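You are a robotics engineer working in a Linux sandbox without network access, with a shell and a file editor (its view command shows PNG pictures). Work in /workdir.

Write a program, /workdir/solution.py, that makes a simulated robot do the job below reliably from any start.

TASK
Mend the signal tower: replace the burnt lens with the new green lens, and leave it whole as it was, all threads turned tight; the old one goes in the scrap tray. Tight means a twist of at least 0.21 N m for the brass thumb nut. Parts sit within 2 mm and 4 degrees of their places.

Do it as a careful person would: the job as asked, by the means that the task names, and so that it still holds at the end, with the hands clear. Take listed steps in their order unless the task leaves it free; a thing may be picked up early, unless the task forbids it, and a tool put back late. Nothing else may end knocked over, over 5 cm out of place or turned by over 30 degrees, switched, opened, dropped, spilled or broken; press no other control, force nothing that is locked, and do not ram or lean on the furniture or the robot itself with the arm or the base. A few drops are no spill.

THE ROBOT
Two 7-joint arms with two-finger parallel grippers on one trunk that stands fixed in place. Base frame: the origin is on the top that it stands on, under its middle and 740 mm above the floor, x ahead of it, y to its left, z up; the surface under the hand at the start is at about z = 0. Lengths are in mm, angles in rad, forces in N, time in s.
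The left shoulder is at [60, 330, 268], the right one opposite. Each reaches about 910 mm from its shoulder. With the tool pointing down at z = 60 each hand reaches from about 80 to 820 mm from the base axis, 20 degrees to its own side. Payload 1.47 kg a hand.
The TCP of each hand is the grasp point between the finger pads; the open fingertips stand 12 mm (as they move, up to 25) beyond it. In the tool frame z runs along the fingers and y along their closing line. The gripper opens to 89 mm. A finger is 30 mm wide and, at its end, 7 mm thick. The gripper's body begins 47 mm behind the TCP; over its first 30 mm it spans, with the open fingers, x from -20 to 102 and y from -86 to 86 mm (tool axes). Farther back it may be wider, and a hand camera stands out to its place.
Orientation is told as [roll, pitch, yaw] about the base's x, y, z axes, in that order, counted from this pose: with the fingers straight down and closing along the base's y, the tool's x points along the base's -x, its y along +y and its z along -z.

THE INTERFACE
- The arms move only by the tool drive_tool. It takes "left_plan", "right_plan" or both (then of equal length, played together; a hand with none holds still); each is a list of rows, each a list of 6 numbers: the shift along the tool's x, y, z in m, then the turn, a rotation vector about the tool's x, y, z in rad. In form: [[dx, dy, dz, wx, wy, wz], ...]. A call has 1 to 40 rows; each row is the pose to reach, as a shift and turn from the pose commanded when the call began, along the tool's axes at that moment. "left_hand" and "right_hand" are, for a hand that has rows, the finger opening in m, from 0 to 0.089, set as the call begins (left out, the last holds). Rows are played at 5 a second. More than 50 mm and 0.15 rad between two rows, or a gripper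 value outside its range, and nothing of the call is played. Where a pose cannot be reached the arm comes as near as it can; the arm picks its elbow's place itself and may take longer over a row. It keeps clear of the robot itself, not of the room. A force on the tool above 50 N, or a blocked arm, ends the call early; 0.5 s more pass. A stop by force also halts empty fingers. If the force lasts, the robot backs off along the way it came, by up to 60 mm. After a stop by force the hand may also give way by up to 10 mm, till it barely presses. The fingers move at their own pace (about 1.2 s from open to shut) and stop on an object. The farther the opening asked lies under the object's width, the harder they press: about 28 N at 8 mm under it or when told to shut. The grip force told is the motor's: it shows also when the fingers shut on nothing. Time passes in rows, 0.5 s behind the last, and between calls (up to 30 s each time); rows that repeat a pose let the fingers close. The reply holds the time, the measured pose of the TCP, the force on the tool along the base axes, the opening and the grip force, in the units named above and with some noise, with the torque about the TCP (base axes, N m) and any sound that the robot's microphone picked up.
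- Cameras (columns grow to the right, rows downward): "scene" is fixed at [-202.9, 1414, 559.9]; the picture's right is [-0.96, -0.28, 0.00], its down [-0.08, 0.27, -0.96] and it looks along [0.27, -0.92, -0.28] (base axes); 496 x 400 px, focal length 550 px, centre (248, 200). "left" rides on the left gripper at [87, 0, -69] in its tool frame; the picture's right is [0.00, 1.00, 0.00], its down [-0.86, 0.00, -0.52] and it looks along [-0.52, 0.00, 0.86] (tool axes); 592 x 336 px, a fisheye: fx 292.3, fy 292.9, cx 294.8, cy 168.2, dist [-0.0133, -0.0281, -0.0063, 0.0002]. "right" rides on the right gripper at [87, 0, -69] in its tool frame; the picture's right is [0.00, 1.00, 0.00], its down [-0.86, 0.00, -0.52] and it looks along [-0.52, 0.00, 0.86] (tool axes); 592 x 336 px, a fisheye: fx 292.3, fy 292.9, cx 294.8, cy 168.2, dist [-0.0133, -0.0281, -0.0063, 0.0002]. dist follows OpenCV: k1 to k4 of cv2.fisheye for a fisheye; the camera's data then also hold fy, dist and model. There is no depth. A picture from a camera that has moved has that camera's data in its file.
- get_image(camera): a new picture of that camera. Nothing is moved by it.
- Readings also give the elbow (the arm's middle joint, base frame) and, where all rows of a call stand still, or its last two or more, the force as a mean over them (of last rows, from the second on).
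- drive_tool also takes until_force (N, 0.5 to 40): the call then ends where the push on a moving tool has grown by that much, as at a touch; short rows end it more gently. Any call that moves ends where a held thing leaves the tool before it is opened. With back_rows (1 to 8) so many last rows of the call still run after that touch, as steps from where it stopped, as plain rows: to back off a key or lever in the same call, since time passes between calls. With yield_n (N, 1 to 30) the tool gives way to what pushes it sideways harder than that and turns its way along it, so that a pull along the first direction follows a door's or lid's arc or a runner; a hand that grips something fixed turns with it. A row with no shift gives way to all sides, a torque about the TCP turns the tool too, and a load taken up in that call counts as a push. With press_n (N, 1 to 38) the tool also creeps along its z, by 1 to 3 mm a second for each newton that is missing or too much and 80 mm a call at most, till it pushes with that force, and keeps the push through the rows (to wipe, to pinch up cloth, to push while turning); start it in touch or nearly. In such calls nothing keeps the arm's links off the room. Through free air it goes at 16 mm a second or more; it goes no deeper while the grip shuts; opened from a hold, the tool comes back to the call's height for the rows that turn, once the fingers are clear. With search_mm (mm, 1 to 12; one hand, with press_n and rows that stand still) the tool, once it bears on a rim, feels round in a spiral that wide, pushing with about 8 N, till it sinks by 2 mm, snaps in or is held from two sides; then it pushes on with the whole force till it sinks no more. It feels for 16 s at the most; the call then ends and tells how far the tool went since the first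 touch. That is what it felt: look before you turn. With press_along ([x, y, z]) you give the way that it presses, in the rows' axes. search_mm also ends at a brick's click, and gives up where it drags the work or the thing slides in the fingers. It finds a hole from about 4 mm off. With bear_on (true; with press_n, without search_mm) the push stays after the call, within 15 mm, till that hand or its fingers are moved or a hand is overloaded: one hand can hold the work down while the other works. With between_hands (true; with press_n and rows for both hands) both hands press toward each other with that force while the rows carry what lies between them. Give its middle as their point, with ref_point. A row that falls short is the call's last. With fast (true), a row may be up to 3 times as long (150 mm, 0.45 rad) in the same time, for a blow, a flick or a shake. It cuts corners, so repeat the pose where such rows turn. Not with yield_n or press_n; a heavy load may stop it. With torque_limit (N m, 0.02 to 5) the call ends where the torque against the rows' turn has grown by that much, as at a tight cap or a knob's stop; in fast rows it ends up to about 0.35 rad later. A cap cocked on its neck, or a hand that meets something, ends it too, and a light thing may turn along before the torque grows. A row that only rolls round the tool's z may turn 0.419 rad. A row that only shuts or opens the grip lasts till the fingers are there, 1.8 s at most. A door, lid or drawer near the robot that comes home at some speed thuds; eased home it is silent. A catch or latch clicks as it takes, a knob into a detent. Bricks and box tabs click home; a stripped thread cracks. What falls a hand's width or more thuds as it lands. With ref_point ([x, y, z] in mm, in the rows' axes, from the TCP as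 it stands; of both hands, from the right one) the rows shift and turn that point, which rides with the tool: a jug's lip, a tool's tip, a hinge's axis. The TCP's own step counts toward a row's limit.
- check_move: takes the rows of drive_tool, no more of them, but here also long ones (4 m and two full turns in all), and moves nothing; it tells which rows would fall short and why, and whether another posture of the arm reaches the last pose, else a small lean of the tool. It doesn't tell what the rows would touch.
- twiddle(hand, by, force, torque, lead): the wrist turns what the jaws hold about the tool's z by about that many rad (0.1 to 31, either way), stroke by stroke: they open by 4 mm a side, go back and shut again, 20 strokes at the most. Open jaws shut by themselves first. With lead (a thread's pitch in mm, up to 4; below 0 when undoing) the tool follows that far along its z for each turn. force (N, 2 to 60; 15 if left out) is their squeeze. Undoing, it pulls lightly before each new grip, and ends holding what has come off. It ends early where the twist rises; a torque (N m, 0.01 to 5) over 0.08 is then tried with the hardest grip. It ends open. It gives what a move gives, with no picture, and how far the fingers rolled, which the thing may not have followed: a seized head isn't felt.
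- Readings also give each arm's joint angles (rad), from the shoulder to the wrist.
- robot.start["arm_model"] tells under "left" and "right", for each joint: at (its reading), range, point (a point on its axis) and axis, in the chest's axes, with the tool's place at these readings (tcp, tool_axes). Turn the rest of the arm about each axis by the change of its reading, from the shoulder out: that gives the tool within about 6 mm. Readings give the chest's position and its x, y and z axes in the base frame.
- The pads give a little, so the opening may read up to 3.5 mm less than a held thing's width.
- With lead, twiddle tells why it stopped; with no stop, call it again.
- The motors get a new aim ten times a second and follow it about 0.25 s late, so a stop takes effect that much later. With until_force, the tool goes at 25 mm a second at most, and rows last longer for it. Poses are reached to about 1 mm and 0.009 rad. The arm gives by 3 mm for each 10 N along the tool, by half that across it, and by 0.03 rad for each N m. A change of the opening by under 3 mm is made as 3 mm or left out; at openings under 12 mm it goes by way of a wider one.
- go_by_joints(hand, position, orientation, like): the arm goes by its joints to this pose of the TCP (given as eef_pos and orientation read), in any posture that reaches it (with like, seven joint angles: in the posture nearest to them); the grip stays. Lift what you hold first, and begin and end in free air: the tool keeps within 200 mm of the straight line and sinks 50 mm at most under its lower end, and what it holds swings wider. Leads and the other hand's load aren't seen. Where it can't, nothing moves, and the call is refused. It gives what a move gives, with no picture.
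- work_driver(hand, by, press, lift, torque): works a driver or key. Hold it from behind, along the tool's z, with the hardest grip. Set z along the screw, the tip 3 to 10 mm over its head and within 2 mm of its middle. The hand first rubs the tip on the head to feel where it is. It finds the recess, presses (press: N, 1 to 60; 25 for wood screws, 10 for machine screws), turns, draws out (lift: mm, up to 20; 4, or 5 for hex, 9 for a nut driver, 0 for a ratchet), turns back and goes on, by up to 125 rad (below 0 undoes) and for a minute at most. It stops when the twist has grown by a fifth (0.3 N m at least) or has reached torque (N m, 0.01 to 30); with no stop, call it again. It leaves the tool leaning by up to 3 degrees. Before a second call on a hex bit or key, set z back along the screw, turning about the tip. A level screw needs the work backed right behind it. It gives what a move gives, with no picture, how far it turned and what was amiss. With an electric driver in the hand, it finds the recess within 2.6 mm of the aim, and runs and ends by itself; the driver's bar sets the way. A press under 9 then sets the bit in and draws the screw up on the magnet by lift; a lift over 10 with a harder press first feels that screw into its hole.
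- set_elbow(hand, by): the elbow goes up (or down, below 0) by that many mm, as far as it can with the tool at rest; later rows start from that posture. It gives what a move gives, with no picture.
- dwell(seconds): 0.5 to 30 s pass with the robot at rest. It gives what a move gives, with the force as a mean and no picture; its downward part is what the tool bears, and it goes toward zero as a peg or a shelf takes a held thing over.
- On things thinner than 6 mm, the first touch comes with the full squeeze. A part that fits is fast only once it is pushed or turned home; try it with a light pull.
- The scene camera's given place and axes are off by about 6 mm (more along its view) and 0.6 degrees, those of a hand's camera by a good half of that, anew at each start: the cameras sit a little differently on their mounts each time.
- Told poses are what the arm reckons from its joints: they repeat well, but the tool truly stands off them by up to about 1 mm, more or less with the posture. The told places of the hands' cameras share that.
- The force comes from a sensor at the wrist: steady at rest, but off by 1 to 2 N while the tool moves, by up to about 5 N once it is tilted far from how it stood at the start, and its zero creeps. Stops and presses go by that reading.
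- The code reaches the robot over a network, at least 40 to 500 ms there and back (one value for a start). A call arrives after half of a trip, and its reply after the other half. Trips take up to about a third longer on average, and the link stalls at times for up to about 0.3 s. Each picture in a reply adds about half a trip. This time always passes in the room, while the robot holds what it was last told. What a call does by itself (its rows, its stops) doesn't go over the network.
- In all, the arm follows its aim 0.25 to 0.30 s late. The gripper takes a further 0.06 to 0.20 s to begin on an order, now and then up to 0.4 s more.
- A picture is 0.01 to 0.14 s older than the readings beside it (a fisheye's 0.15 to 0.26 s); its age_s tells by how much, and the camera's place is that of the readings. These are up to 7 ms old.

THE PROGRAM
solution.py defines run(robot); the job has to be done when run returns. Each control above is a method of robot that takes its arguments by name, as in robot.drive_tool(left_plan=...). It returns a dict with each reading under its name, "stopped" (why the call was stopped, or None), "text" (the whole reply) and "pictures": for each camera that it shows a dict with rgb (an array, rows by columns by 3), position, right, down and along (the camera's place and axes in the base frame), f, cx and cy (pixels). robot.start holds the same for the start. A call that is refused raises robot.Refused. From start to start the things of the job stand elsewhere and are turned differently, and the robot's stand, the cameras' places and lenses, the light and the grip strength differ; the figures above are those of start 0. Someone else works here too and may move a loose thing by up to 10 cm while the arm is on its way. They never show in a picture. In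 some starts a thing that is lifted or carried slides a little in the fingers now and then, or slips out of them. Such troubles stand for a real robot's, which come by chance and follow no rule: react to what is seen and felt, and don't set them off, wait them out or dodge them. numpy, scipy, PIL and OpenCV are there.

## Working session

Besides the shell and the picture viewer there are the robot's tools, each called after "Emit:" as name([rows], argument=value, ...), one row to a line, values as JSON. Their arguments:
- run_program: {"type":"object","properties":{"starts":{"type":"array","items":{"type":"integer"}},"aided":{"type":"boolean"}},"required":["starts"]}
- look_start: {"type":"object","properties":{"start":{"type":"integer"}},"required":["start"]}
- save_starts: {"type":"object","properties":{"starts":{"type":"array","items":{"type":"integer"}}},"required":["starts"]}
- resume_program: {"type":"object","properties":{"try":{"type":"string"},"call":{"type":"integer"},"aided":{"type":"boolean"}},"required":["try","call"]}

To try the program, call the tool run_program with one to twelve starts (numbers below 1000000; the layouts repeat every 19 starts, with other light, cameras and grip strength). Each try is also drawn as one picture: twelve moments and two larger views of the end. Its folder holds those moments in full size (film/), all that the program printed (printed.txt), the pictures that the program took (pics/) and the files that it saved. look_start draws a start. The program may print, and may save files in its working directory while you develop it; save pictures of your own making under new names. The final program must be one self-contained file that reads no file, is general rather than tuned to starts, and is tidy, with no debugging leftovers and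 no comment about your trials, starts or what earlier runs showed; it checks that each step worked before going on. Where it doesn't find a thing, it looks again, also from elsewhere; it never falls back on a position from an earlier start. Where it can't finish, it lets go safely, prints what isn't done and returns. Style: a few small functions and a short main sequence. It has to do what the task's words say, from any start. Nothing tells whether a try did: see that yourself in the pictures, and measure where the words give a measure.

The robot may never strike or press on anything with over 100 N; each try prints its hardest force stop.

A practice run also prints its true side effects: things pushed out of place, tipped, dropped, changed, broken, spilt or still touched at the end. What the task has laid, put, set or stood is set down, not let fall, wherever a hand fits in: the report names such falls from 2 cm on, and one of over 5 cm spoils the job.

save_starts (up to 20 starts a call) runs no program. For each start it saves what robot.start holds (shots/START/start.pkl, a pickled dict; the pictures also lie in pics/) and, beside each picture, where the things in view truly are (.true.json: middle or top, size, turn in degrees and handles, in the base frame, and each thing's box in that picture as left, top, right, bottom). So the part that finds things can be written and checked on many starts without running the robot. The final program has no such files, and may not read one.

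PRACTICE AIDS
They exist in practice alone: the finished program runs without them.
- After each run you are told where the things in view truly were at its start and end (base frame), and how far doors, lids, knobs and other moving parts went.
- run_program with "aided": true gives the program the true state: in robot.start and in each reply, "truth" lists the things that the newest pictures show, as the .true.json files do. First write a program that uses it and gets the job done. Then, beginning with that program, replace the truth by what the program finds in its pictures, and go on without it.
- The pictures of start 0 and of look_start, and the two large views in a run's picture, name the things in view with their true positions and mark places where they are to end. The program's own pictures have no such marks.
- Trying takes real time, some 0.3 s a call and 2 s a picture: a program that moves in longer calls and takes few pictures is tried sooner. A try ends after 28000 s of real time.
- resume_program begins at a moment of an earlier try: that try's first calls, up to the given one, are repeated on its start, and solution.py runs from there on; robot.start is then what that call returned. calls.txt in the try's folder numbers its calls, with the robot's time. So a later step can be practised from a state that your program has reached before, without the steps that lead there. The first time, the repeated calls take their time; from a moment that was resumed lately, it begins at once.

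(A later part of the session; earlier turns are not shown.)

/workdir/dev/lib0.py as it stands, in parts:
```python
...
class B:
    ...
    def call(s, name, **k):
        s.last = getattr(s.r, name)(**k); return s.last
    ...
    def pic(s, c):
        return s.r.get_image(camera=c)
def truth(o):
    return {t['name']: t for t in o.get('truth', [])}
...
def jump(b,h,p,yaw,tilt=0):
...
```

```bash
cd /workdir; R=$(ls -d runs/* | tail -1); echo $R; grep -v '^left_\|^chest\|^head\|250 -100' $R/printed.txt | sed 's/ F \[.*gap/ gap/; s/-> \[[^]]*\] \[[^]]*\]//' | cut -c1-250
```

```text
runs/008_start11
jump left [370 420 520] 0.0 0  q [-0.796, -0.337, 0.342, 1.478, 0.124, 1.977, 2.721] elbow [37.1, 281.8, 561.1] None t 1.2
jump right [300.   0. 260.] -0.8 0.52  q [0.895, -0.215, -0.206, 2.234, 0.51, 1.211, -1.85] elbow [61.0, -346.0, 564.9] None t 3.2
40 0 [ 0.14 -0.18  0.12] [-0.37  3.26 -1.51]
40 0 [-0.62  0.04  0.08] [-3.85  1.1  -1.02]
40 0 [ 0.37 -0.16 -0.29] [-0.38  3.26  0.49]
40 0 [ 0.69 -0.07  0.28] [-0.38  3.26  0.49]
40 0 [ 0.41 -0.89 -0.67] [-1.21  1.25 -2.01]
40 3 [-0.25  0.45 -0.52] [-1.81  1.87  0.49]
40 3 [-0.48  0.09  0.43] [-1.81  1.87  0.49]
40 3 [-0.04 -0.15 -0.28] [-1.81  1.87  0.49]
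40 3 [ 0.07  0.31 -0.18] [-1.81  1.87  0.49]
40 3 [-0.17 -0.04  0.26] [-1.81  1.87  0.49]
1 0 [-0.44  0.18 -0.21] [-1.81  1.87  0.49]
1 0 [0.11 0.23 0.07] [-1.81  1.87  0.49]
1 0 [0.04 0.45 0.2 ] [-1.81  1.87  0.49]
1 0 [0.43 0.31 0.46] [-1.81  1.87  0.49]
1 0 [ 0.04  0.63 -0.32] [-1.81  1.87  0.49]
1 0 [ 0.36 -0.02  0.33] [-1.81  1.87  0.49]
0 0 [ 0.36 -0.02  0.23] [-1.81  1.87  0.49]
0 0 [ 0.36 -0.02  0.23] [-1.81  1.87  0.49]
grip right 66  gap 66.0 0.1  t 27.1
--- (115, -215) 0.3 wrist r 234.0
jump right [ 119.9 -213.5  253.1] 0.3 0.52  q [1.044, -0.892, -0.258, 2.651, 0.098, 1.792, -2.52] elbow [-27.0, -505.9, 491.2] None t 30.4
   check: every row is in reach
move right [ 119.9 -213.5   35.1]  gap 66.0  t 33.0
   q [1.112, -0.37, -0.421, 3.042, 0.086, 0.922, -2.758] [51.9, -393.9, 559.0]
move right [ 119.9 -213.5  283.1]  gap 66.0  t 35.5
--- (115, -215) 0.8 wrist r 252.0
jump right [ 118.6 -211.3  253.1] 0.8 0.52  q [1.318, -0.801, -0.278, 2.594, -0.016, 1.822, -2.772] elbow [30.0, -503.1, 508.1] None t 38.9
   check: every row is in reach
move right [ 118.6 -211.3   35.1]  gap 66.0  t 41.3
   q [1.356, -0.298, -0.435, 2.978, -0.045, 0.956, -2.934] [73.0, -374.1, 562.1]
move right [ 118.6 -211.3  283.1]  gap 66.0  t 43.7
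--- (177, -246) 0.1 wrist r 263.0
jump right [ 182.1 -245.5  253.1] 0.1 0.52  q [0.929, -0.817, -0.435, 2.578, -0.028, 1.777, -2.548] elbow [-31.1, -488.0, 503.1] None t 46.8
   check: every row is in reach
move right [ 182.1 -245.5   35.1]  gap 66.0  t 49.2
   q [1.033, -0.291, -0.696, 2.943, -0.049, 0.935, -2.798] [64.9, -386.9, 559.9]
move right [ 182.1 -245.5  283.1]  gap 66.0  t 51.7
--- (177, -246) 1.1 wrist r 264.0
jump right [ 179.3 -241.4  253.1] 1.1 0.52  q [0.264, -0.824, 0.454, 2.574, 0.047, 1.78, 2.548] elbow [-122.1, -355.0, 501.9] None t 60.2
   check: every row is in reach
move right [ 179.3 -241.4   35.1]  gap 66.0  t 62.6
   q [0.119, -0.304, 0.78, 2.937, 0.096, 0.939, 2.791] [4.1, -300.0, 559.1]
move right [ 179.3 -241.4  283.1]  gap 66.0  t 65.1
--- (12, -203) 0.6 wrist r 207.0
jump right [  16.3 -200.1  253.1] 0.6 0.52  q [1.351, -0.983, -0.059, 2.714, 0.293, 1.798, -2.402] elbow [16.0, -539.9, 474.0] None t 73.7
   check: every row is in reach
move right [  16.3 -200.1   35.1]  gap 66.0  t 76.0
   q [1.45, -0.449, -0.077, 3.128, 0.428, 0.899, -2.698] [53.9, -409.9, 555.0]
move right [  16.3 -200.1  283.1]  gap 66.0  t 78.5
--- (12, -203) 1.0 wrist r 236.0
jump right [  14.8 -198.7  253.1] 1.0 0.52  q [1.641, -0.853, -0.131, 2.646, 0.18, 1.785, -2.566] elbow [80.1, -515.0, 500.0] None t 92.4
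   check: every row is in reach
move right [  14.8 -198.7   35.1]  gap 66.0  t 94.8
   q [1.693, -0.337, -0.182, 3.035, 0.251, 0.913, -2.806] [74.9, -377.0, 561.9]
move right [  14.8 -198.7  283.1]  gap 66.0  t 97.3
--- (37, -175) 0.5 wrist r 234.0
jump right [  41.5 -172.5  253.1] 0.5 0.52  q [1.295, -0.864, -0.103, 2.662, 0.269, 1.726, -2.41] elbow [14.0, -513.1, 498.0] None t 101.4
   check: every row is in reach
move right [  41.5 -172.5   35.1]  gap 66.0  t 104.6
   q [1.389, -0.339, -0.131, 3.044, 0.415, 0.864, -2.705] [57.9, -379.1, 562.0]
move right [  41.5 -172.5  283.1]  gap 66.0  t 107.0
--- (17, -124) 0.0 wrist r 223.0
jump right [  22.2 -124.   253.1] 0.0 0.52  q [0.688, -0.984, 0.335, 2.688, 0.665, 1.768, -2.297] elbow [-118.2, -454.0, 471.1] None t 111.7
   check: every row is in reach
move right [  22.2 -124.    35.1]  gap 66.0  t 114.0
   q [0.747, -0.391, 0.686, 3.026, 1.061, 0.902, -2.655] [-17.1, -356.0, 554.1]
move right [  22.2 -124.   283.1]  gap 66.0  t 116.6
--- (17, -124) 0.3 wrist r 256.0
jump right [  21.9 -122.5  253.1] 0.3 0.52  q [0.946, -0.791, 0.23, 2.616, 0.524, 1.691, -2.405] elbow [-50.8, -463.0, 510.0] None t 121.4
   check: every row is in reach
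move right [  21.9 -122.5   35.1]  gap 66.0  t 123.8
   q [1.004, -0.229, 0.403, 2.939, 0.764, 0.85, -2.7] [31.9, -335.0, 564.0]
move right [  21.9 -122.5  283.1]  gap 66.0  t 126.3
--- (48, -160) 0.5 wrist r 252.0
jump right [  52.5 -157.5  253.1] 0.5 0.52  q [1.297, -0.787, -0.113, 2.623, 0.262, 1.693, -2.429] elbow [19.0, -496.1, 512.0] None t 130.9
   check: every row is in reach
move right [  52.5 -157.5   35.1]  gap 66.0  t 133.5
   q [1.372, -0.269, -0.143, 2.983, 0.403, 0.866, -2.73] [62.2, -358.1, 564.2]
move right [  52.5 -157.5  283.1]  gap 66.0  t 135.9
--- (3, 150) 0.5 wrist r 544.0
REFUSED right [  7.52 152.47 323.09] 0.5 0.52 it found no way there; nothing moved
--- (3, 150) -0.2 wrist r 460.0
REFUSED right [  8.05 148.98 323.09] -0.2 0.52 it found no way there; nothing moved
```

```bash
cd /workdir; cat dev/lib0.py > solution.py; cat >> solution.py <<'EOF'
TILT=0.52
np.set_printoptions(suppress=True,precision=2,linewidth=200)
def run(robot):
    b = B(robot); h='right'
    tr=truth(robot.start)
    q=robot.start['left_joint angles'][6]
    jump(b,'left',[390,330,480],q-np.pi)
    jump(b,'left',[60+480*np.cos(1.1),330+480*np.sin(1.1),480],1.1+q-np.pi)
    pics=[]
    def snap():
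        o=b.pic(h); pics.append(o['pictures'][h]); tr.update(truth(o))
    for p,y in (([300,-150,400],-1.2),([290,110,400],-1.2),([150,30,400],-0.6)):
        jump(b,h,p,y,TILT); snap()
    T=np.array(tr['brass thumb nut']['centre'][:2])
    for d,z,y,t in (((0,0),250,-0.8,TILT),((0,0),280,-0.8,0),((0,0),280,-2.4,0),((0,0),280,-3.9,0),((0,0),220,-3.9,0)):
        if jump(b,h,[*(T+d),z+(0 if t or z>250 else 0)],y,t):
            b.call('dwell',seconds=0.5); snap()
    pickle.dump((pics,tr),open('survey.pkl','wb'))
EOF
```

```text
(no output)
```

Emit:
run_program(starts=[19,21,22,23,24,26,28,29,31,33,35,37], aided=true)

```text
start 19: the program ran to its end; ended at 28 s after 21 calls; force stops 0; side effects: none; picture: runs/009_start19/film.png
truly, at the start (base frame, mm): green lens middle [60.0, 106.0, 20.0], turned -24.0 degrees; orange lens middle [185.0, 150.0, 96.0], turned -90.0 degrees; red lens middle [185.0, 150.0, 132.0], turned -90.0 degrees; grey tower cover middle [185.0, 150.0, 157.0], turned -90.0 degrees; brass thumb nut middle [185.0, 150.0, 173.0], turned -90.0 degrees; burnt lens middle [185.0, 150.0, 60.0], turned -90.0 degrees; scrap tray top [274.0, -138.0, 4.0], turned -106.0 degrees; leaflet middle [425.0, 445.0, 133.0], turned -89.0 degrees; scrap tray middle [274.0, -138.0, 18.0], turned -106.0 degrees
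truly, at the end (base frame, mm): green lens middle [60.0, 106.0, 20.0], turned -24.0 degrees; orange lens middle [185.0, 150.0, 96.0], turned -90.0 degrees; red lens middle [185.0, 150.0, 132.0], turned -90.0 degrees; grey tower cover middle [185.0, 150.0, 157.0], turned -90.0 degrees; brass thumb nut middle [185.0, 150.0, 173.0], turned -90.0 degrees; burnt lens middle [185.0, 150.0, 60.0], turned -90.0 degrees; scrap tray top [274.0, -138.0, 4.0], turned -106.0 degrees; scrap tray middle [274.0, -138.0, 18.0], turned -106.0 degrees; leaflet middle [425.0, 445.0, 133.0], turned -89.0 degrees
jump left [390 330 480] -0.46559265358979296 0 -> [390.2, 330.0, 480.3] [0.003, 0.002, -0.466] q [-0.232, -0.37, 0.162, 1.662, 0.056, 1.845, 2.611] elbow [5.9, 307.8, 559.9] None t 1.6
jump left [277.7 757.8 480. ] 0.6344073464102071 0 -> [277.0, 758.6, 480.4] [0.0, 0.0, 0.639] q [-0.754, 0.188, -0.435, 1.082, 0.084, 1.887, 2.623] elbow [119.0, 416.0, 547.0] None t 3.5
jump right [ 300 -150  400] -1.2 0.52 -> [300.0, -150.0, 400.3] [0.0, 0.52, -1.199] q [0.223, -0.611, -0.005, 2.171, 0.513, 1.656, -1.698] elbow [-62.0, -357.9, 538.2] None t 5.4
jump right [290 110 400] -1.2 0.52 -> [289.8, 109.9, 399.7] [0.002, 0.517, -1.199] q [1.026, -0.169, -0.112, 1.868, 0.452, 1.196, -1.145] elbow [65.8, -330.9, 566.1] None t 7.9
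jump right [150  30 400] -0.6 0.52 -> [149.7, 30.1, 400.0] [0.0, 0.517, -0.599] q [1.119, -0.433, -0.089, 2.061, 0.48, 1.485, -1.541] elbow [31.0, -400.2, 556.0] None t 10.0
jump right [185. 150. 250.] -0.8 0.52 -> [184.6, 150.1, 249.9] [0.0, 0.522, -0.798] q [1.131, -0.056, 0.003, 2.14, 0.609, 0.953, -1.545] elbow [74.8, -297.0, 563.1] None t 12.2
REFUSED right [np.float64(185.0), np.float64(150.0), 280] -0.8 0 it found no way there; nothing moved
jump right [185. 150. 280.] -2.4 0 -> [184.8, 150.3, 280.2] [0.0, 0.002, -2.4] q [1.19, 0.061, 0.131, 1.819, -0.009, 1.262, 0.581] elbow [79.9, -263.0, 557.2] None t 17.8
jump right [185. 150. 280.] -3.9 0 -> [184.8, 150.3, 279.7] [-0.002, 0.0, 2.382] q [1.194, 0.061, 0.127, 1.82, -0.009, 1.26, 2.082] elbow [79.9, -263.0, 557.2] None t 22.4
jump right [185. 150. 220.] -3.9 0 -> [185.1, 149.4, 219.2] [0.0, 0.002, 2.384] q [1.187, 0.096, 0.134, 1.953, -0.016, 1.094, 2.086] elbow [83.1, -252.9, 554.9] None t 25.5

start 21: the program ran to its end; ended at 14 s after 15 calls; force stops 0; side effects: none; picture: runs/009_start21/film.png
truly, at the start (base frame, mm): green lens middle [297.0, 184.0, 20.0], turned 64.0 degrees; orange lens middle [185.0, 200.0, 96.0], turned -90.0 degrees; red lens middle [185.0, 200.0, 132.0], turned -90.0 degrees; grey tower cover middle [185.0, 200.0, 157.0], turned -90.0 degrees; brass thumb nut middle [185.0, 200.0, 173.0], turned -90.0 degrees; burnt lens middle [185.0, 200.0, 60.0], turned -90.0 degrees; scrap tray top [169.0, -38.0, 4.0], turned -80.0 degrees; leaflet middle [351.0, 520.0, 133.0], turned -73.0 degrees; scrap tray middle [169.0, -38.0, 18.0], turned -80.0 degrees
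truly, at the end (base frame, mm): green lens middle [297.0, 184.0, 20.0], turned 64.0 degrees; orange lens middle [185.0, 200.0, 96.0], turned -90.0 degrees; red lens middle [185.0, 200.0, 132.0], turned -90.0 degrees; grey tower cover middle [185.0, 200.0, 157.0], turned -90.0 degrees; brass thumb nut middle [185.0, 200.0, 173.0], turned -90.0 degrees; burnt lens middle [185.0, 200.0, 60.0], turned -90.0 degrees; scrap tray top [169.0, -38.0, 4.0], turned -80.0 degrees; scrap tray middle [169.0, -38.0, 18.0], turned -80.0 degrees; leaflet middle [351.0, 520.0, 133.0], turned -73.0 degrees
jump left [390 330 480] -0.6195926535897933 0 -> [389.7, 330.0, 480.2] [0.005, 0.0, -0.623] q [-0.192, -0.374, 0.133, 1.667, 0.047, 1.841, 2.464] elbow [3.9, 312.2, 560.0] None t 1.7
jump left [277.7 757.8 480. ] 0.48040734641020677 0 -> [279.3, 756.5, 479.7] [-0.002, 0.0, 0.48] q [-0.719, 0.188, -0.469, 1.087, 0.091, 1.887, 2.466] elbow [120.0, 413.9, 547.0] None t 4.0
jump right [ 300 -150  400] -1.2 0.52 -> [299.7, -150.1, 399.9] [0.002, 0.518, -1.203] q [0.218, -0.616, 0.0, 2.175, 0.513, 1.655, -1.696] elbow [-63.1, -357.1, 537.9] None t 5.6
jump right [290 110 400] -1.2 0.52 -> [289.8, 110.0, 399.8] [0.0, 0.52, -1.197] q [1.009, -0.169, -0.098, 1.868, 0.459, 1.197, -1.152] elbow [65.0, -331.1, 566.2] None t 8.2
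jump right [150  30 400] -0.6 0.52 -> [150.6, 30.1, 399.9] [0.004, 0.519, -0.598] q [1.101, -0.433, -0.079, 2.061, 0.487, 1.485, -1.546] elbow [30.2, -398.9, 556.1] None t 10.4
jump right [185. 200. 250.] -0.8 0.52 -> [184.6, 199.5, 249.7] [0.0, 0.517, -0.801] q [0.744, 0.098, 0.452, 1.981, 0.545, 0.925, -1.452] elbow [99.9, -261.8, 555.0] None t 12.8
REFUSED right [np.float64(185.0), np.float64(200.0), 280] -0.8 0 it found no way there; nothing moved
REFUSED right [np.float64(185.0), np.float64(200.0), 280] -2.4 0 it found no way there; nothing moved
REFUSED right [np.float64(185.0), np.float64(200.0), 280] -3.9 0 it found no way there; nothing moved
REFUSED right [np.float64(185.0), np.float64(200.0), 220] -3.9 0 it found no way there; nothing moved

start 22: the program ran to its end; ended at 29 s after 23 calls; force stops 0; side effects: none; picture: runs/009_start22/film.png
truly, at the start (base frame, mm): green lens middle [37.0, -175.0, 20.0], turned 98.0 degrees; orange lens middle [185.0, 0.0, 96.0], turned -90.0 degrees; red lens middle [185.0, 0.0, 132.0], turned -90.0 degrees; grey tower cover middle [185.0, 0.0, 157.0], turned -90.0 degrees; brass thumb nut middle [185.0, 0.0, 173.0], turned -90.0 degrees; burnt lens middle [185.0, 0.0, 60.0], turned -90.0 degrees; scrap tray top [251.0, -191.0, 4.0], turned -106.0 degrees; scrap tray middle [251.0, -191.0, 18.0], turned -106.0 degrees
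truly, at the end (base frame, mm): green lens middle [37.0, -175.0, 20.0], turned 98.0 degrees; orange lens middle [185.0, 0.0, 96.0], turned -90.0 degrees; red lens middle [185.0, 0.0, 132.0], turned -90.0 degrees; grey tower cover middle [185.0, 0.0, 157.0], turned -90.0 degrees; brass thumb nut middle [185.0, 0.0, 173.0], turned -90.0 degrees; burnt lens middle [185.0, 0.0, 60.0], turned -90.0 degrees; scrap tray top [251.0, -191.0, 4.0], turned -106.0 degrees; scrap tray middle [251.0, -191.0, 18.0], turned -106.0 degrees; leaflet middle [335.0, 352.0, 133.0], turned -108.0 degrees
jump left [390 330 480] -5.363592653589793 0 -> [389.8, 330.9, 480.0] [-0.002, -0.001, 0.92] q [0.049, -0.368, -0.035, 1.669, -0.014, 1.838, -2.208] elbow [4.0, 334.9, 560.0] None t 1.8
jump left [277.7 757.8 480. ] -4.263592653589793 0 -> [278.8, 757.1, 479.8] [0.002, -0.002, 2.016] q [-1.091, 0.173, -0.007, 1.084, 0.0, 1.885, -2.224] elbow [106.9, 420.9, 548.0] None t 4.8
jump right [ 300 -150  400] -1.2 0.52 -> [300.1, -149.7, 400.1] [0.0, 0.522, -1.201] q [0.222, -0.613, -0.003, 2.173, 0.515, 1.655, -1.696] elbow [-61.9, -358.1, 538.2] None t 7.1
jump right [290 110 400] -1.2 0.52 -> [290.1, 110.1, 400.1] [0.0, 0.513, -1.197] q [1.023, -0.166, -0.108, 1.862, 0.449, 1.201, -1.143] elbow [66.0, -330.1, 566.1] None t 9.2
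jump right [150  30 400] -0.6 0.52 -> [148.9, 29.7, 400.2] [0.005, 0.518, -0.597] q [1.115, -0.438, -0.086, 2.066, 0.482, 1.482, -1.541] elbow [30.0, -400.8, 554.9] None t 10.9
jump right [185.   0. 250.] -0.8 0.52 -> [185.0, 0.2, 250.1] [-0.002, 0.526, -0.801] q [0.377, -0.555, 0.443, 2.501, 0.798, 1.274, -1.874] elbow [-55.0, -351.1, 542.0] None t 13.1
jump right [185.   0. 280.] -0.8 0 -> [184.6, -0.1, 280.0] [0.0, 0.0, -0.803] q [1.183, -0.426, 0.021, 2.304, 0.009, 1.264, -1.138] elbow [31.0, -397.0, 557.0] None t 16.6
jump right [185.   0. 280.] -2.4 0 -> [185.3, 0.3, 280.1] [0.002, 0.004, -2.398] q [1.162, -0.426, 0.04, 2.304, 0.014, 1.262, 0.45] elbow [29.0, -395.9, 557.2] None t 20.9
jump right [185.   0. 280.] -3.9 0 -> [185.0, -0.3, 279.6] [0.0, 0.002, 2.384] q [0.641, -0.485, 0.469, 2.299, 0.22, 1.29, 1.759] elbow [-30.0, -367.9, 549.1] None t 24.7
jump right [185.   0. 220.] -3.9 0 -> [185.3, -0.7, 220.1] [0.004, 0.002, 2.384] q [0.504, -0.483, 0.628, 2.435, 0.305, 1.131, 1.698] elbow [-40.9, -351.0, 546.8] None t 27.5

start 23: the program ran to its end; ended at 34 s after 21 calls; force stops 0; side effects: none; picture: runs/009_start23/film.png
truly, at the start (base frame, mm): green lens middle [25.0, -131.0, 20.0], turned -3.0 degrees; orange lens middle [185.0, 150.0, 96.0], turned -90.0 degrees; red lens middle [185.0, 150.0, 132.0], turned -90.0 degrees; grey tower cover middle [185.0, 150.0, 157.0], turned -90.0 degrees; brass thumb nut middle [185.0, 150.0, 173.0], turned -90.0 degrees; burnt lens middle [185.0, 150.0, 60.0], turned -90.0 degrees; scrap tray top [141.0, -1.0, 4.0], turned 90.0 degrees; leaflet middle [300.0, 467.0, 133.0], turned -86.0 degrees
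truly, at the end (base frame, mm): green lens middle [25.0, -131.0, 20.0], turned -3.0 degrees; orange lens middle [185.0, 150.0, 96.0], turned -90.0 degrees; red lens middle [185.0, 150.0, 132.0], turned -90.0 degrees; grey tower cover middle [185.0, 150.0, 157.0], turned -90.0 degrees; brass thumb nut middle [185.0, 150.0, 173.0], turned -90.0 degrees; burnt lens middle [185.0, 150.0, 60.0], turned -90.0 degrees; scrap tray top [141.0, -1.0, 4.0], turned 90.0 degrees; scrap tray middle [141.0, -1.0, 18.0], turned 90.0 degrees; leaflet middle [300.0, 467.0, 133.0], turned -86.0 degrees
jump left [390 330 480] -0.46959265358979296 0 -> [390.6, 329.9, 480.2] [-0.002, 0.0, -0.47] q [-0.225, -0.368, 0.154, 1.662, 0.059, 1.845, 2.606] elbow [6.1, 309.0, 559.9] None t 1.5
jump left [277.7 757.8 480. ] 0.6304073464102071 0 -> [277.8, 757.0, 480.8] [-0.002, -0.002, 0.63] q [-0.745, 0.183, -0.44, 1.086, 0.084, 1.887, 2.618] elbow [118.9, 413.9, 546.9] None t 4.1
jump right [ 300 -150  400] -1.2 0.52 -> [300.5, -149.8, 399.3] [-0.002, 0.52, -1.199] q [0.218, -0.609, 0.0, 2.171, 0.513, 1.656, -1.7] elbow [-61.8, -356.9, 538.1] None t 9.6
jump right [290 110 400] -1.2 0.52 -> [289.9, 109.7, 400.0] [-0.002, 0.517, -1.199] q [1.018, -0.168, -0.105, 1.864, 0.454, 1.201, -1.145] elbow [66.0, -331.1, 565.9] None t 12.9
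jump right [150  30 400] -0.6 0.52 -> [150.2, 30.3, 400.0] [0.002, 0.518, -0.602] q [1.108, -0.433, -0.082, 2.061, 0.485, 1.485, -1.543] elbow [30.1, -400.0, 556.2] None t 15.6
jump right [185. 150. 250.] -0.8 0.52 -> [185.4, 149.5, 250.1] [-0.005, 0.52, -0.801] q [1.121, -0.054, 0.01, 2.136, 0.607, 0.96, -1.541] elbow [75.0, -297.0, 562.9] None t 18.6
REFUSED right [np.float64(185.0), np.float64(150.0), 280] -0.8 0 it found no way there; nothing moved
jump right [185. 150. 280.] -2.4 0 -> [184.8, 150.1, 280.0] [0.0, 0.0, -2.402] q [1.18, 0.061, 0.141, 1.819, -0.009, 1.262, 0.583] elbow [80.0, -263.0, 556.9] None t 24.0
jump right [185. 150. 280.] -3.9 0 -> [185.3, 150.0, 279.9] [-0.002, 0.0, 2.381] q [1.183, 0.061, 0.136, 1.822, -0.009, 1.26, 2.084] elbow [80.0, -263.0, 556.9] None t 28.6
jump right [185. 150. 220.] -3.9 0 -> [185.0, 149.5, 220.2] [0.0, 0.0, 2.384] q [1.443, 0.094, -0.133, 1.953, 0.014, 1.096, 2.065] elbow [77.0, -252.1, 555.1] None t 31.7

start 24: the program ran to its end; ended at 33 s after 23 calls; force stops 0; side effects: none; picture: runs/009_start24/film.png
truly, at the start (base frame, mm): green lens middle [115.0, -215.0, 20.0], turned 28.0 degrees; orange lens middle [135.0, 50.0, 96.0], turned -90.0 degrees; red lens middle [135.0, 50.0, 132.0], turned -90.0 degrees; grey tower cover middle [135.0, 50.0, 157.0], turned -90.0 degrees; brass thumb nut middle [135.0, 50.0, 173.0], turned -90.0 degrees; burnt lens middle [135.0, 50.0, 60.0], turned -90.0 degrees; scrap tray top [212.0, -90.0, 4.0], turned -164.0 degrees; scrap tray middle [212.0, -90.0, 18.0], turned -164.0 degrees
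truly, at the end (base frame, mm): green lens middle [115.0, -215.0, 20.0], turned 28.0 degrees; orange lens middle [135.0, 50.0, 96.0], turned -90.0 degrees; red lens middle [135.0, 50.0, 132.0], turned -90.0 degrees; grey tower cover middle [135.0, 50.0, 157.0], turned -90.0 degrees; brass thumb nut middle [135.0, 50.0, 173.0], turned -90.0 degrees; burnt lens middle [135.0, 50.0, 60.0], turned -90.0 degrees; scrap tray top [212.0, -90.0, 4.0], turned -164.0 degrees; scrap tray middle [212.0, -90.0, 18.0], turned -164.0 degrees; leaflet middle [306.0, 368.0, 133.0], turned -83.0 degrees
jump left [390 330 480] -5.637592653589794 0 -> [390.0, 331.2, 480.2] [-0.005, 0.0, 0.645] q [0.286, -0.377, -0.199, 1.665, -0.072, 1.841, -2.416] elbow [5.0, 357.0, 559.1] None t 1.3
jump left [277.7 757.8 480. ] -4.537592653589793 0 -> [277.2, 757.9, 480.1] [-0.003, 0.0, 1.747] q [-1.096, 0.169, -0.009, 1.089, 0.005, 1.881, -2.498] elbow [105.9, 419.8, 548.0] None t 3.8
jump right [ 300 -150  400] -1.2 0.52 -> [300.3, -149.8, 400.0] [0.002, 0.522, -1.196] q [0.222, -0.611, -0.003, 2.173, 0.513, 1.656, -1.702] elbow [-62.1, -358.2, 538.1] None t 9.6
jump right [290 110 400] -1.2 0.52 -> [290.3, 109.7, 400.2] [-0.002, 0.518, -1.204] q [1.016, -0.169, -0.103, 1.868, 0.456, 1.197, -1.143] elbow [66.0, -331.0, 565.9] None t 12.6
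jump right [150  30 400] -0.6 0.52 -> [150.2, 30.7, 400.3] [0.002, 0.524, -0.597] q [1.108, -0.429, -0.086, 2.058, 0.489, 1.489, -1.55] elbow [30.9, -399.1, 556.0] None t 15.1
jump right [135.  50. 250.] -0.8 0.52 -> [135.8, 50.2, 249.8] [-0.004, 0.525, -0.799] q [0.731, -0.464, 0.351, 2.482, 0.764, 1.079, -1.653] elbow [-17.0, -375.1, 552.1] None t 16.9
jump right [135.  50. 280.] -0.8 0 -> [135.4, 50.2, 280.5] [-0.002, -0.004, -0.801] q [1.342, -0.302, 0.03, 2.197, 0.007, 1.248, -0.972] elbow [50.0, -365.9, 563.0] None t 20.3
jump right [135.  50. 280.] -2.4 0 -> [135.4, 50.1, 280.1] [-0.004, -0.002, -2.401] q [1.33, -0.305, 0.038, 2.201, 0.016, 1.244, 0.621] elbow [49.0, -366.1, 562.8] None t 24.6
jump right [135.  50. 280.] -3.9 0 -> [135.3, 50.4, 280.4] [-0.004, -0.004, 2.381] q [1.08, -0.319, 0.258, 2.204, 0.087, 1.243, 2.059] elbow [27.8, -362.1, 562.0] None t 28.6
jump right [135.  50. 220.] -3.9 0 -> [135.3, 50.3, 219.6] [0.002, -0.002, 2.383] q [1.072, -0.274, 0.283, 2.339, 0.089, 1.068, 2.059] elbow [32.0, -350.0, 563.8] None t 31.3

start 26: the program ran to its end; ended at 25 s after 23 calls; force stops 0; side effects: none; picture: runs/009_start26/film.png
truly, at the start (base frame, mm): green lens middle [103.0, 136.0, 20.0], turned -165.0 degrees; orange lens middle [135.0, 50.0, 96.0], turned -90.0 degrees; red lens middle [135.0, 50.0, 132.0], turned -90.0 degrees; grey tower cover middle [135.0, 50.0, 157.0], turned -90.0 degrees; brass thumb nut middle [135.0, 50.0, 173.0], turned -90.0 degrees; burnt lens middle [135.0, 50.0, 60.0], turned -90.0 degrees; scrap tray top [48.0, -160.0, 4.0], turned 25.0 degrees; leaflet middle [321.0, 406.0, 133.0], turned -92.0 degrees
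truly, at the end (base frame, mm): green lens middle [103.0, 136.0, 20.0], turned -165.0 degrees; orange lens middle [135.0, 50.0, 96.0], turned -90.0 degrees; red lens middle [135.0, 50.0, 132.0], turned -90.0 degrees; grey tower cover middle [135.0, 50.0, 157.0], turned -90.0 degrees; brass thumb nut middle [135.0, 50.0, 173.0], turned -90.0 degrees; burnt lens middle [135.0, 50.0, 60.0], turned -90.0 degrees; scrap tray top [48.0, -160.0, 4.0], turned 25.0 degrees; scrap tray middle [48.0, -160.0, 18.0], turned 25.0 degrees; leaflet middle [321.0, 406.0, 133.0], turned -92.0 degrees
jump left [390 330 480] -5.487592653589793 0 -> [390.1, 329.5, 479.9] [0.0, 0.0, 0.796] q [0.052, -0.365, -0.035, 1.665, -0.012, 1.841, -2.33] elbow [5.0, 334.9, 560.0] None t 2.1
jump left [277.7 757.8 480. ] -4.387592653589794 0 -> [278.5, 757.1, 479.6] [0.002, 0.002, 1.89] q [-1.173, 0.175, 0.094, 1.084, -0.017, 1.887, -2.337] elbow [103.9, 422.1, 547.9] None t 5.0
jump right [ 300 -150  400] -1.2 0.52 -> [299.8, -149.4, 400.1] [-0.002, 0.52, -1.201] q [0.222, -0.611, -0.002, 2.171, 0.513, 1.656, -1.695] elbow [-62.0, -358.0, 538.0] None t 6.9
jump right [290 110 400] -1.2 0.52 -> [289.5, 109.9, 400.3] [-0.002, 0.513, -1.197] q [1.009, -0.166, -0.096, 1.861, 0.452, 1.204, -1.145] elbow [65.9, -330.0, 566.1] None t 8.7
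jump right [150  30 400] -0.6 0.52 -> [149.9, 29.7, 399.5] [0.002, 0.52, -0.598] q [1.098, -0.435, -0.077, 2.065, 0.489, 1.487, -1.55] elbow [29.1, -399.1, 555.9] None t 10.0
jump right [135.  50. 250.] -0.8 0.52 -> [134.8, 49.8, 250.5] [0.002, 0.523, -0.797] q [0.73, -0.473, 0.354, 2.485, 0.768, 1.077, -1.653] elbow [-19.1, -376.0, 550.9] None t 11.3
jump right [135.  50. 280.] -0.8 0 -> [134.9, 49.4, 280.2] [0.0, -0.003, -0.805] q [1.339, -0.305, 0.033, 2.203, 0.007, 1.246, -0.969] elbow [49.8, -367.0, 562.9] None t 14.1
jump right [135.  50. 280.] -2.4 0 -> [134.7, 49.7, 280.2] [0.002, -0.002, -2.403] q [1.316, -0.304, 0.054, 2.199, 0.016, 1.248, 0.623] elbow [47.9, -365.8, 563.3] None t 17.8
jump right [135.  50. 280.] -3.9 0 -> [135.2, 49.6, 280.4] [0.0, 0.004, 2.384] q [1.068, -0.318, 0.271, 2.199, 0.086, 1.251, 2.056] elbow [27.1, -361.1, 562.1] None t 21.3
jump right [135.  50. 220.] -3.9 0 -> [134.6, 49.7, 220.1] [0.002, 0.005, 2.386] q [1.059, -0.276, 0.297, 2.337, 0.087, 1.075, 2.059] elbow [30.8, -350.1, 563.9] None t 23.4

start 28: the program ran to its end; ended at 26 s after 23 calls; force stops 0; side effects: none; picture: runs/009_start28/film.png
truly, at the start (base frame, mm): green lens middle [172.0, -203.0, 20.0], turned 166.0 degrees; orange lens middle [185.0, 0.0, 96.0], turned -90.0 degrees; red lens middle [185.0, 0.0, 132.0], turned -90.0 degrees; grey tower cover middle [185.0, 0.0, 157.0], turned -90.0 degrees; brass thumb nut middle [185.0, 0.0, 173.0], turned -90.0 degrees; burnt lens middle [185.0, 0.0, 60.0], turned -90.0 degrees; scrap tray top [303.0, -136.0, 4.0], turned -177.0 degrees; scrap tray middle [303.0, -136.0, 18.0], turned -177.0 degrees; leaflet middle [297.0, 294.0, 133.0], turned -95.0 degrees
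truly, at the end (base frame, mm): green lens middle [172.0, -203.0, 20.0], turned 166.0 degrees; orange lens middle [185.0, 0.0, 96.0], turned -90.0 degrees; red lens middle [185.0, 0.0, 132.0], turned -90.0 degrees; grey tower cover middle [185.0, 0.0, 157.0], turned -90.0 degrees; brass thumb nut middle [185.0, 0.0, 173.0], turned -90.0 degrees; burnt lens middle [185.0, 0.0, 60.0], turned -90.0 degrees; scrap tray top [303.0, -136.0, 4.0], turned -177.0 degrees; scrap tray middle [303.0, -136.0, 18.0], turned -177.0 degrees; leaflet middle [297.0, 294.0, 133.0], turned -95.0 degrees
jump left [390 330 480] -5.583592653589793 0 -> [390.3, 329.1, 480.1] [-0.002, 0.004, 0.7] q [0.213, -0.368, -0.147, 1.662, -0.051, 1.845, -2.379] elbow [6.2, 349.9, 560.0] None t 2.2
jump left [277.7 757.8 480. ] -4.483592653589794 0 -> [277.6, 757.6, 480.4] [0.002, 0.003, 1.8] q [-1.1, 0.178, 0.0, 1.075, 0.0, 1.892, -2.443] elbow [107.0, 422.0, 547.2] None t 5.3
jump right [ 300 -150  400] -1.2 0.52 -> [300.2, -150.0, 400.0] [-0.004, 0.516, -1.201] q [0.22, -0.609, 0.0, 2.169, 0.511, 1.658, -1.696] elbow [-62.0, -356.9, 538.1] None t 7.2
jump right [290 110 400] -1.2 0.52 -> [289.7, 110.4, 399.8] [0.0, 0.517, -1.198] q [1.009, -0.168, -0.096, 1.864, 0.454, 1.197, -1.147] elbow [66.0, -330.0, 566.0] None t 9.2
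jump right [150  30 400] -0.6 0.52 -> [149.7, 29.8, 400.2] [0.002, 0.516, -0.599] q [1.1, -0.435, -0.075, 2.061, 0.485, 1.489, -1.546] elbow [29.3, -399.0, 555.9] None t 10.6
jump right [185.   0. 250.] -0.8 0.52 -> [184.9, -0.0, 249.6] [0.002, 0.519, -0.797] q [0.38, -0.557, 0.445, 2.503, 0.792, 1.271, -1.871] elbow [-54.9, -351.9, 542.0] None t 12.6
jump right [185.   0. 280.] -0.8 0 -> [185.0, 0.1, 280.0] [-0.002, 0.0, -0.801] q [1.187, -0.422, 0.019, 2.3, 0.009, 1.265, -1.14] elbow [32.0, -396.9, 557.1] None t 15.5
jump right [185.   0. 280.] -2.4 0 -> [184.8, 0.0, 279.7] [-0.002, 0.0, -2.398] q [1.171, -0.426, 0.031, 2.304, 0.016, 1.262, 0.452] elbow [30.1, -397.0, 557.3] None t 19.4
jump right [185.   0. 280.] -3.9 0 -> [185.5, -0.3, 280.2] [-0.002, -0.002, 2.381] q [0.635, -0.489, 0.471, 2.299, 0.225, 1.29, 1.758] elbow [-32.1, -368.0, 548.9] None t 22.9
jump right [185.   0. 220.] -3.9 0 -> [185.2, -0.1, 219.5] [0.002, -0.002, 2.382] q [0.506, -0.483, 0.627, 2.436, 0.309, 1.127, 1.7] elbow [-41.1, -351.0, 547.1] None t 25.1

start 29: the program ran to its end; ended at 22 s after 21 calls; force stops 0; side effects: none; picture: runs/009_start29/film.png
truly, at the start (base frame, mm): green lens middle [206.0, 24.0, 20.0], turned 42.0 degrees; orange lens middle [135.0, 150.0, 96.0], turned -90.0 degrees; red lens middle [135.0, 150.0, 132.0], turned -90.0 degrees; grey tower cover middle [135.0, 150.0, 157.0], turned -90.0 degrees; brass thumb nut middle [135.0, 150.0, 173.0], turned -90.0 degrees; burnt lens middle [135.0, 150.0, 60.0], turned -90.0 degrees; scrap tray top [43.0, -145.0, 4.0], turned -10.0 degrees; leaflet middle [315.0, 488.0, 133.0], turned -76.0 degrees
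truly, at the end (base frame, mm): green lens middle [206.0, 24.0, 20.0], turned 42.0 degrees; orange lens middle [135.0, 150.0, 96.0], turned -90.0 degrees; red lens middle [135.0, 150.0, 132.0], turned -90.0 degrees; grey tower cover middle [135.0, 150.0, 157.0], turned -90.0 degrees; brass thumb nut middle [135.0, 150.0, 173.0], turned -90.0 degrees; burnt lens middle [135.0, 150.0, 60.0], turned -90.0 degrees; scrap tray top [43.0, -145.0, 4.0], turned -10.0 degrees; scrap tray middle [43.0, -145.0, 18.0], turned -10.0 degrees; leaflet middle [315.0, 488.0, 133.0], turned -76.0 degrees
jump left [390 330 480] -0.5305926535897929 0 -> [389.8, 330.4, 479.7] [-0.002, 0.0, -0.531] q [-0.204, -0.37, 0.138, 1.665, 0.054, 1.843, 2.552] elbow [4.9, 310.9, 560.1] None t 1.8
jump left [277.7 757.8 480. ] 0.5694073464102072 0 -> [276.5, 758.5, 480.3] [-0.003, 0.003, 0.574] q [-0.737, 0.195, -0.461, 1.073, 0.093, 1.895, 2.553] elbow [120.0, 417.1, 545.9] None t 3.3
jump right [ 300 -150  400] -1.2 0.52 -> [300.1, -149.2, 400.1] [-0.002, 0.516, -1.204] q [0.22, -0.611, 0.0, 2.171, 0.513, 1.655, -1.693] elbow [-61.9, -357.0, 538.0] None t 5.4
jump right [290 110 400] -1.2 0.52 -> [289.8, 110.2, 400.3] [-0.007, 0.513, -1.204] q [1.03, -0.164, -0.115, 1.857, 0.45, 1.206, -1.138] elbow [66.9, -330.1, 565.9] None t 7.2
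jump right [150  30 400] -0.6 0.52 -> [149.6, 29.9, 400.7] [-0.002, 0.518, -0.597] q [1.122, -0.431, -0.093, 2.058, 0.48, 1.489, -1.541] elbow [32.1, -400.0, 555.9] None t 8.7
jump right [135. 150. 250.] -0.8 0.52 -> [135.0, 149.8, 249.8] [-0.002, 0.522, -0.801] q [1.169, -0.12, 0.075, 2.218, 0.62, 0.89, -1.457] elbow [62.8, -313.0, 564.9] None t 10.2
REFUSED right [np.float64(135.0), np.float64(150.0), 280] -0.8 0 it found no way there; nothing moved
jump right [135. 150. 280.] -2.4 0 -> [135.2, 150.6, 280.2] [-0.002, -0.003, -2.4] q [1.194, 0.03, 0.223, 1.855, -0.003, 1.258, 0.675] elbow [71.0, -270.1, 559.0] None t 14.6
jump right [135. 150. 280.] -3.9 0 -> [134.3, 150.1, 280.0] [0.0, 0.004, 2.384] q [1.178, 0.03, 0.244, 1.857, -0.01, 1.258, 2.183] elbow [71.0, -270.1, 559.0] None t 18.2
jump right [135. 150. 220.] -3.9 0 -> [134.9, 150.4, 220.2] [0.0, 0.005, 2.384] q [1.171, 0.066, 0.251, 1.988, -0.023, 1.093, 2.19] elbow [75.0, -259.9, 557.0] None t 20.4

start 31: the program ran to its end; ended at 12 s after 15 calls; force stops 0; side effects: none; picture: runs/009_start31/film.png
truly, at the start (base frame, mm): green lens middle [118.0, 66.0, 20.0], turned -110.0 degrees; orange lens middle [185.0, 200.0, 96.0], turned -90.0 degrees; red lens middle [185.0, 200.0, 132.0], turned -90.0 degrees; grey tower cover middle [185.0, 200.0, 157.0], turned -90.0 degrees; brass thumb nut middle [185.0, 200.0, 173.0], turned -90.0 degrees; burnt lens middle [185.0, 200.0, 60.0], turned -90.0 degrees; scrap tray top [136.0, -160.0, 4.0], turned 81.0 degrees; leaflet middle [409.0, 429.0, 133.0], turned -86.0 degrees
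truly, at the end (base frame, mm): green lens middle [118.0, 66.0, 20.0], turned -110.0 degrees; orange lens middle [185.0, 200.0, 96.0], turned -90.0 degrees; red lens middle [185.0, 200.0, 132.0], turned -90.0 degrees; grey tower cover middle [185.0, 200.0, 157.0], turned -90.0 degrees; brass thumb nut middle [185.0, 200.0, 173.0], turned -90.0 degrees; burnt lens middle [185.0, 200.0, 60.0], turned -90.0 degrees; scrap tray top [136.0, -160.0, 4.0], turned 81.0 degrees; leaflet middle [409.0, 429.0, 133.0], turned -86.0 degrees; scrap tray middle [136.0, -160.0, 18.0], turned 81.0 degrees
jump left [390 330 480] -0.5405926535897931 0 -> [390.4, 329.7, 480.2] [0.0, -0.003, -0.539] q [-0.209, -0.37, 0.143, 1.663, 0.056, 1.841, 2.541] elbow [4.9, 310.9, 560.0] None t 1.5
jump left [277.7 757.8 480. ] 0.559407346410207 0 -> [276.4, 758.4, 479.5] [-0.007, -0.002, 0.562] q [-0.74, 0.188, -0.457, 1.086, 0.096, 1.887, 2.541] elbow [119.2, 415.0, 546.9] None t 3.1
jump right [ 300 -150  400] -1.2 0.52 -> [299.9, -150.6, 399.9] [0.007, 0.52, -1.197] q [0.216, -0.618, -0.002, 2.178, 0.515, 1.653, -1.703] elbow [-64.0, -356.7, 537.2] None t 4.6
jump right [290 110 400] -1.2 0.52 -> [290.2, 109.9, 399.8] [-0.002, 0.522, -1.203] q [1.018, -0.169, -0.106, 1.868, 0.459, 1.196, -1.147] elbow [65.9, -331.0, 566.2] None t 7.1
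jump right [150  30 400] -0.6 0.52 -> [150.0, 29.7, 400.0] [0.005, 0.52, -0.602] q [1.11, -0.438, -0.084, 2.066, 0.483, 1.482, -1.541] elbow [30.0, -400.9, 556.0] None t 8.4
jump right [185. 200. 250.] -0.8 0.52 -> [185.8, 198.8, 249.8] [-0.004, 0.518, -0.799] q [0.838, 0.096, 0.349, 1.976, 0.557, 0.937, -1.464] elbow [97.9, -260.8, 554.9] None t 10.1
REFUSED right [np.float64(185.0), np.float64(200.0), 280] -0.8 0 it found no way there; nothing moved
REFUSED right [np.float64(185.0), np.float64(200.0), 280] -2.4 0 it found no way there; nothing moved
REFUSED right [np.float64(185.0), np.float64(200.0), 280] -3.9 0 it found no way there; nothing moved
REFUSED right [np.float64(185.0), np.float64(200.0), 220] -3.9 0 it found no way there; nothing moved

start 33: the program ran to its end; ended at 17 s after 15 calls; force stops 0; side effects: none; picture: runs/009_start33/film.png
truly, at the start (base frame, mm): green lens middle [103.0, -129.0, 20.0], turned 79.0 degrees; orange lens middle [185.0, 200.0, 96.0], turned -90.0 degrees; red lens middle [185.0, 200.0, 132.0], turned -90.0 degrees; grey tower cover middle [185.0, 200.0, 157.0], turned -90.0 degrees; brass thumb nut middle [185.0, 200.0, 173.0], turned -90.0 degrees; burnt lens middle [185.0, 200.0, 60.0], turned -90.0 degrees; scrap tray top [171.0, 16.0, 4.0], turned 129.0 degrees; leaflet middle [407.0, 403.0, 133.0], turned -86.0 degrees
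truly, at the end (base frame, mm): green lens middle [103.0, -129.0, 20.0], turned 79.0 degrees; orange lens middle [185.0, 200.0, 96.0], turned -90.0 degrees; red lens middle [185.0, 200.0, 132.0], turned -90.0 degrees; grey tower cover middle [185.0, 200.0, 157.0], turned -90.0 degrees; brass thumb nut middle [185.0, 200.0, 173.0], turned -90.0 degrees; burnt lens middle [185.0, 200.0, 60.0], turned -90.0 degrees; scrap tray top [171.0, 16.0, 4.0], turned 129.0 degrees; scrap tray middle [171.0, 16.0, 18.0], turned 129.0 degrees; leaflet middle [407.0, 403.0, 133.0], turned -86.0 degrees
jump left [390 330 480] -0.670592653589793 0 -> [389.7, 329.2, 480.0] [-0.002, 0.003, -0.67] q [-0.199, -0.367, 0.14, 1.66, 0.051, 1.848, 2.416] elbow [6.1, 312.0, 560.0] None t 1.9
jump left [277.7 757.8 480. ] 0.42940734641020706 0 -> [279.2, 756.9, 479.6] [-0.002, -0.004, 0.429] q [-0.731, 0.183, -0.454, 1.091, 0.087, 1.881, 2.419] elbow [119.1, 414.0, 547.0] None t 4.5
jump right [ 300 -150  400] -1.2 0.52 -> [300.3, -150.2, 400.0] [0.003, 0.518, -1.201] q [0.222, -0.614, -0.003, 2.175, 0.513, 1.653, -1.698] elbow [-63.0, -358.2, 537.9] None t 6.4
jump right [290 110 400] -1.2 0.52 -> [289.4, 110.3, 399.5] [0.002, 0.517, -1.197] q [1.011, -0.169, -0.098, 1.868, 0.456, 1.197, -1.148] elbow [66.0, -331.0, 565.9] None t 9.0
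jump right [150  30 400] -0.6 0.52 -> [149.4, 30.1, 400.3] [0.007, 0.52, -0.597] q [1.103, -0.436, -0.077, 2.065, 0.487, 1.484, -1.546] elbow [29.1, -399.9, 556.0] None t 11.2
jump right [185. 200. 250.] -0.8 0.52 -> [184.9, 200.1, 249.2] [-0.007, 0.52, -0.801] q [0.859, 0.099, 0.33, 1.972, 0.56, 0.937, -1.464] elbow [98.8, -259.1, 554.9] None t 13.5
REFUSED right [np.float64(185.0), np.float64(200.0), 280] -0.8 0 it found no way there; nothing moved
REFUSED right [np.float64(185.0), np.float64(200.0), 280] -2.4 0 it found no way there; nothing moved
REFUSED right [np.float64(185.0), np.float64(200.0), 280] -3.9 0 it found no way there; nothing moved
REFUSED right [np.float64(185.0), np.float64(200.0), 220] -3.9 0 it found no way there; nothing moved

start 35: the program ran to its end; ended at 31 s after 23 calls; force stops 0; side effects: none; picture: runs/009_start35/film.png
truly, at the start (base frame, mm): green lens middle [12.0, -203.0, 20.0], turned 42.0 degrees; orange lens middle [185.0, 100.0, 96.0], turned -90.0 degrees; red lens middle [185.0, 100.0, 132.0], turned -90.0 degrees; grey tower cover middle [185.0, 100.0, 157.0], turned -90.0 degrees; brass thumb nut middle [185.0, 100.0, 173.0], turned -90.0 degrees; burnt lens middle [185.0, 100.0, 60.0], turned -90.0 degrees; scrap tray top [211.0, -114.0, 4.0], turned -85.0 degrees; leaflet middle [301.0, 451.0, 133.0], turned -90.0 degrees
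truly, at the end (base frame, mm): green lens middle [12.0, -203.0, 20.0], turned 42.0 degrees; orange lens middle [185.0, 100.0, 96.0], turned -90.0 degrees; red lens middle [185.0, 100.0, 132.0], turned -90.0 degrees; grey tower cover middle [185.0, 100.0, 157.0], turned -90.0 degrees; brass thumb nut middle [185.0, 100.0, 173.0], turned -90.0 degrees; burnt lens middle [185.0, 100.0, 60.0], turned -90.0 degrees; scrap tray top [211.0, -114.0, 4.0], turned -85.0 degrees; scrap tray middle [211.0, -114.0, 18.0], turned -85.0 degrees; leaflet middle [301.0, 451.0, 133.0], turned -90.0 degrees
jump left [390 330 480] -5.577592653589793 0 -> [389.8, 330.1, 480.0] [-0.002, 0.0, 0.709] q [0.271, -0.374, -0.185, 1.663, -0.068, 1.845, -2.354] elbow [5.9, 355.1, 560.2] None t 1.8
jump left [277.7 757.8 480. ] -4.477592653589793 0 -> [278.5, 756.5, 480.4] [0.003, 0.0, 1.806] q [-1.164, 0.173, 0.084, 1.084, -0.017, 1.887, -2.423] elbow [104.1, 422.0, 548.0] None t 5.2
jump right [ 300 -150  400] -1.2 0.52 -> [299.6, -149.4, 399.9] [0.002, 0.517, -1.203] q [0.216, -0.616, 0.002, 2.175, 0.515, 1.653, -1.695] elbow [-62.9, -357.1, 538.1] None t 7.3
jump right [290 110 400] -1.2 0.52 -> [290.2, 110.3, 399.8] [-0.002, 0.522, -1.195] q [1.011, -0.166, -0.101, 1.866, 0.461, 1.199, -1.154] elbow [66.1, -330.0, 566.0] None t 9.7
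jump right [150  30 400] -0.6 0.52 -> [149.5, 29.9, 399.9] [0.0, 0.52, -0.604] q [1.101, -0.435, -0.077, 2.063, 0.489, 1.487, -1.543] elbow [28.9, -400.0, 556.1] None t 11.7
jump right [185. 100. 250.] -0.8 0.52 -> [184.6, 99.8, 249.8] [-0.002, 0.522, -0.798] q [1.091, -0.202, -0.012, 2.286, 0.606, 0.983, -1.59] elbow [57.1, -336.8, 566.0] None t 13.7
jump right [185. 100. 280.] -0.8 0 -> [185.2, 99.5, 280.1] [0.0, 0.004, -0.801] q [1.25, -0.103, 0.035, 2.005, 0.007, 1.237, -1.059] elbow [65.1, -308.9, 564.8] None t 17.1
jump right [185. 100. 280.] -2.4 0 -> [184.9, 99.9, 279.6] [0.002, 0.0, -2.403] q [1.138, -0.101, 0.143, 2.002, 0.014, 1.241, 0.538] elbow [62.1, -307.1, 565.1] None t 21.5
jump right [185. 100. 280.] -3.9 0 -> [185.0, 100.1, 280.3] [-0.002, -0.002, 2.379] q [1.18, -0.103, 0.103, 2.004, 0.012, 1.237, 2.04] elbow [62.9, -308.2, 565.0] None t 25.8
jump right [185. 100. 220.] -3.9 0 -> [185.0, 100.0, 219.7] [0.0, -0.002, 2.381] q [1.169, -0.063, 0.115, 2.135, 0.01, 1.068, 2.04] elbow [68.2, -296.1, 564.2] None t 28.7

start 37: the program ran to its end; ended at 12 s after 15 calls; force stops 0; side effects: none; picture: runs/009_start37/film.png
truly, at the start (base frame, mm): green lens middle [3.0, 150.0, 20.0], turned -91.0 degrees; orange lens middle [185.0, 200.0, 96.0], turned -90.0 degrees; red lens middle [185.0, 200.0, 132.0], turned -90.0 degrees; grey tower cover middle [185.0, 200.0, 157.0], turned -90.0 degrees; brass thumb nut middle [185.0, 200.0, 173.0], turned -90.0 degrees; burnt lens middle [185.0, 200.0, 60.0], turned -90.0 degrees; scrap tray top [132.0, -49.0, 4.0], turned -96.0 degrees; leaflet middle [339.0, 535.0, 133.0], turned -84.0 degrees; scrap tray middle [132.0, -49.0, 18.0], turned -96.0 degrees
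truly, at the end (base frame, mm): green lens middle [3.0, 150.0, 20.0], turned -91.0 degrees; orange lens middle [185.0, 200.0, 96.0], turned -90.0 degrees; red lens middle [185.0, 200.0, 132.0], turned -90.0 degrees; grey tower cover middle [185.0, 200.0, 157.0], turned -90.0 degrees; brass thumb nut middle [185.0, 200.0, 173.0], turned -90.0 degrees; burnt lens middle [185.0, 200.0, 60.0], turned -90.0 degrees; scrap tray top [132.0, -49.0, 4.0], turned -96.0 degrees; scrap tray middle [132.0, -49.0, 18.0], turned -96.0 degrees; leaflet middle [339.0, 535.0, 133.0], turned -84.0 degrees
jump left [390 330 480] -0.7175926535897932 0 -> [389.8, 329.6, 480.1] [0.0, 0.0, -0.723] q [-0.227, -0.37, 0.157, 1.663, 0.058, 1.845, 2.354] elbow [6.0, 309.1, 560.0] None t 1.7
jump left [277.7 757.8 480. ] 0.3824073464102069 0 -> [278.5, 756.7, 479.9] [-0.002, -0.002, 0.377] q [-0.953, 0.171, -0.178, 1.091, 0.033, 1.883, 2.402] elbow [111.1, 418.0, 547.8] None t 4.1
jump right [ 300 -150  400] -1.2 0.52 -> [299.9, -150.0, 400.3] [0.0, 0.52, -1.199] q [0.22, -0.613, -0.002, 2.171, 0.513, 1.656, -1.698] elbow [-62.1, -357.0, 538.0] None t 5.8
jump right [290 110 400] -1.2 0.52 -> [290.2, 110.4, 400.0] [0.0, 0.517, -1.195] q [1.031, -0.166, -0.119, 1.861, 0.452, 1.201, -1.147] elbow [67.1, -329.9, 565.9] None t 7.7
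jump right [150  30 400] -0.6 0.52 -> [149.2, 29.8, 399.8] [0.0, 0.524, -0.602] q [1.122, -0.436, -0.094, 2.065, 0.485, 1.484, -1.539] elbow [31.1, -400.9, 555.8] None t 9.3
jump right [185. 200. 250.] -0.8 0.52 -> [184.6, 199.7, 249.2] [-0.004, 0.52, -0.803] q [0.724, 0.099, 0.471, 1.979, 0.545, 0.925, -1.452] elbow [101.1, -262.1, 555.0] None t 10.9
REFUSED right [np.float64(185.0), np.float64(200.0), 280] -0.8 0 it found no way there; nothing moved
REFUSED right [np.float64(185.0), np.float64(200.0), 280] -2.4 0 it found no way there; nothing moved
REFUSED right [np.float64(185.0), np.float64(200.0), 280] -3.9 0 it found no way there; nothing moved
REFUSED right [np.float64(185.0), np.float64(200.0), 220] -3.9 0 it found no way there; nothing moved
```

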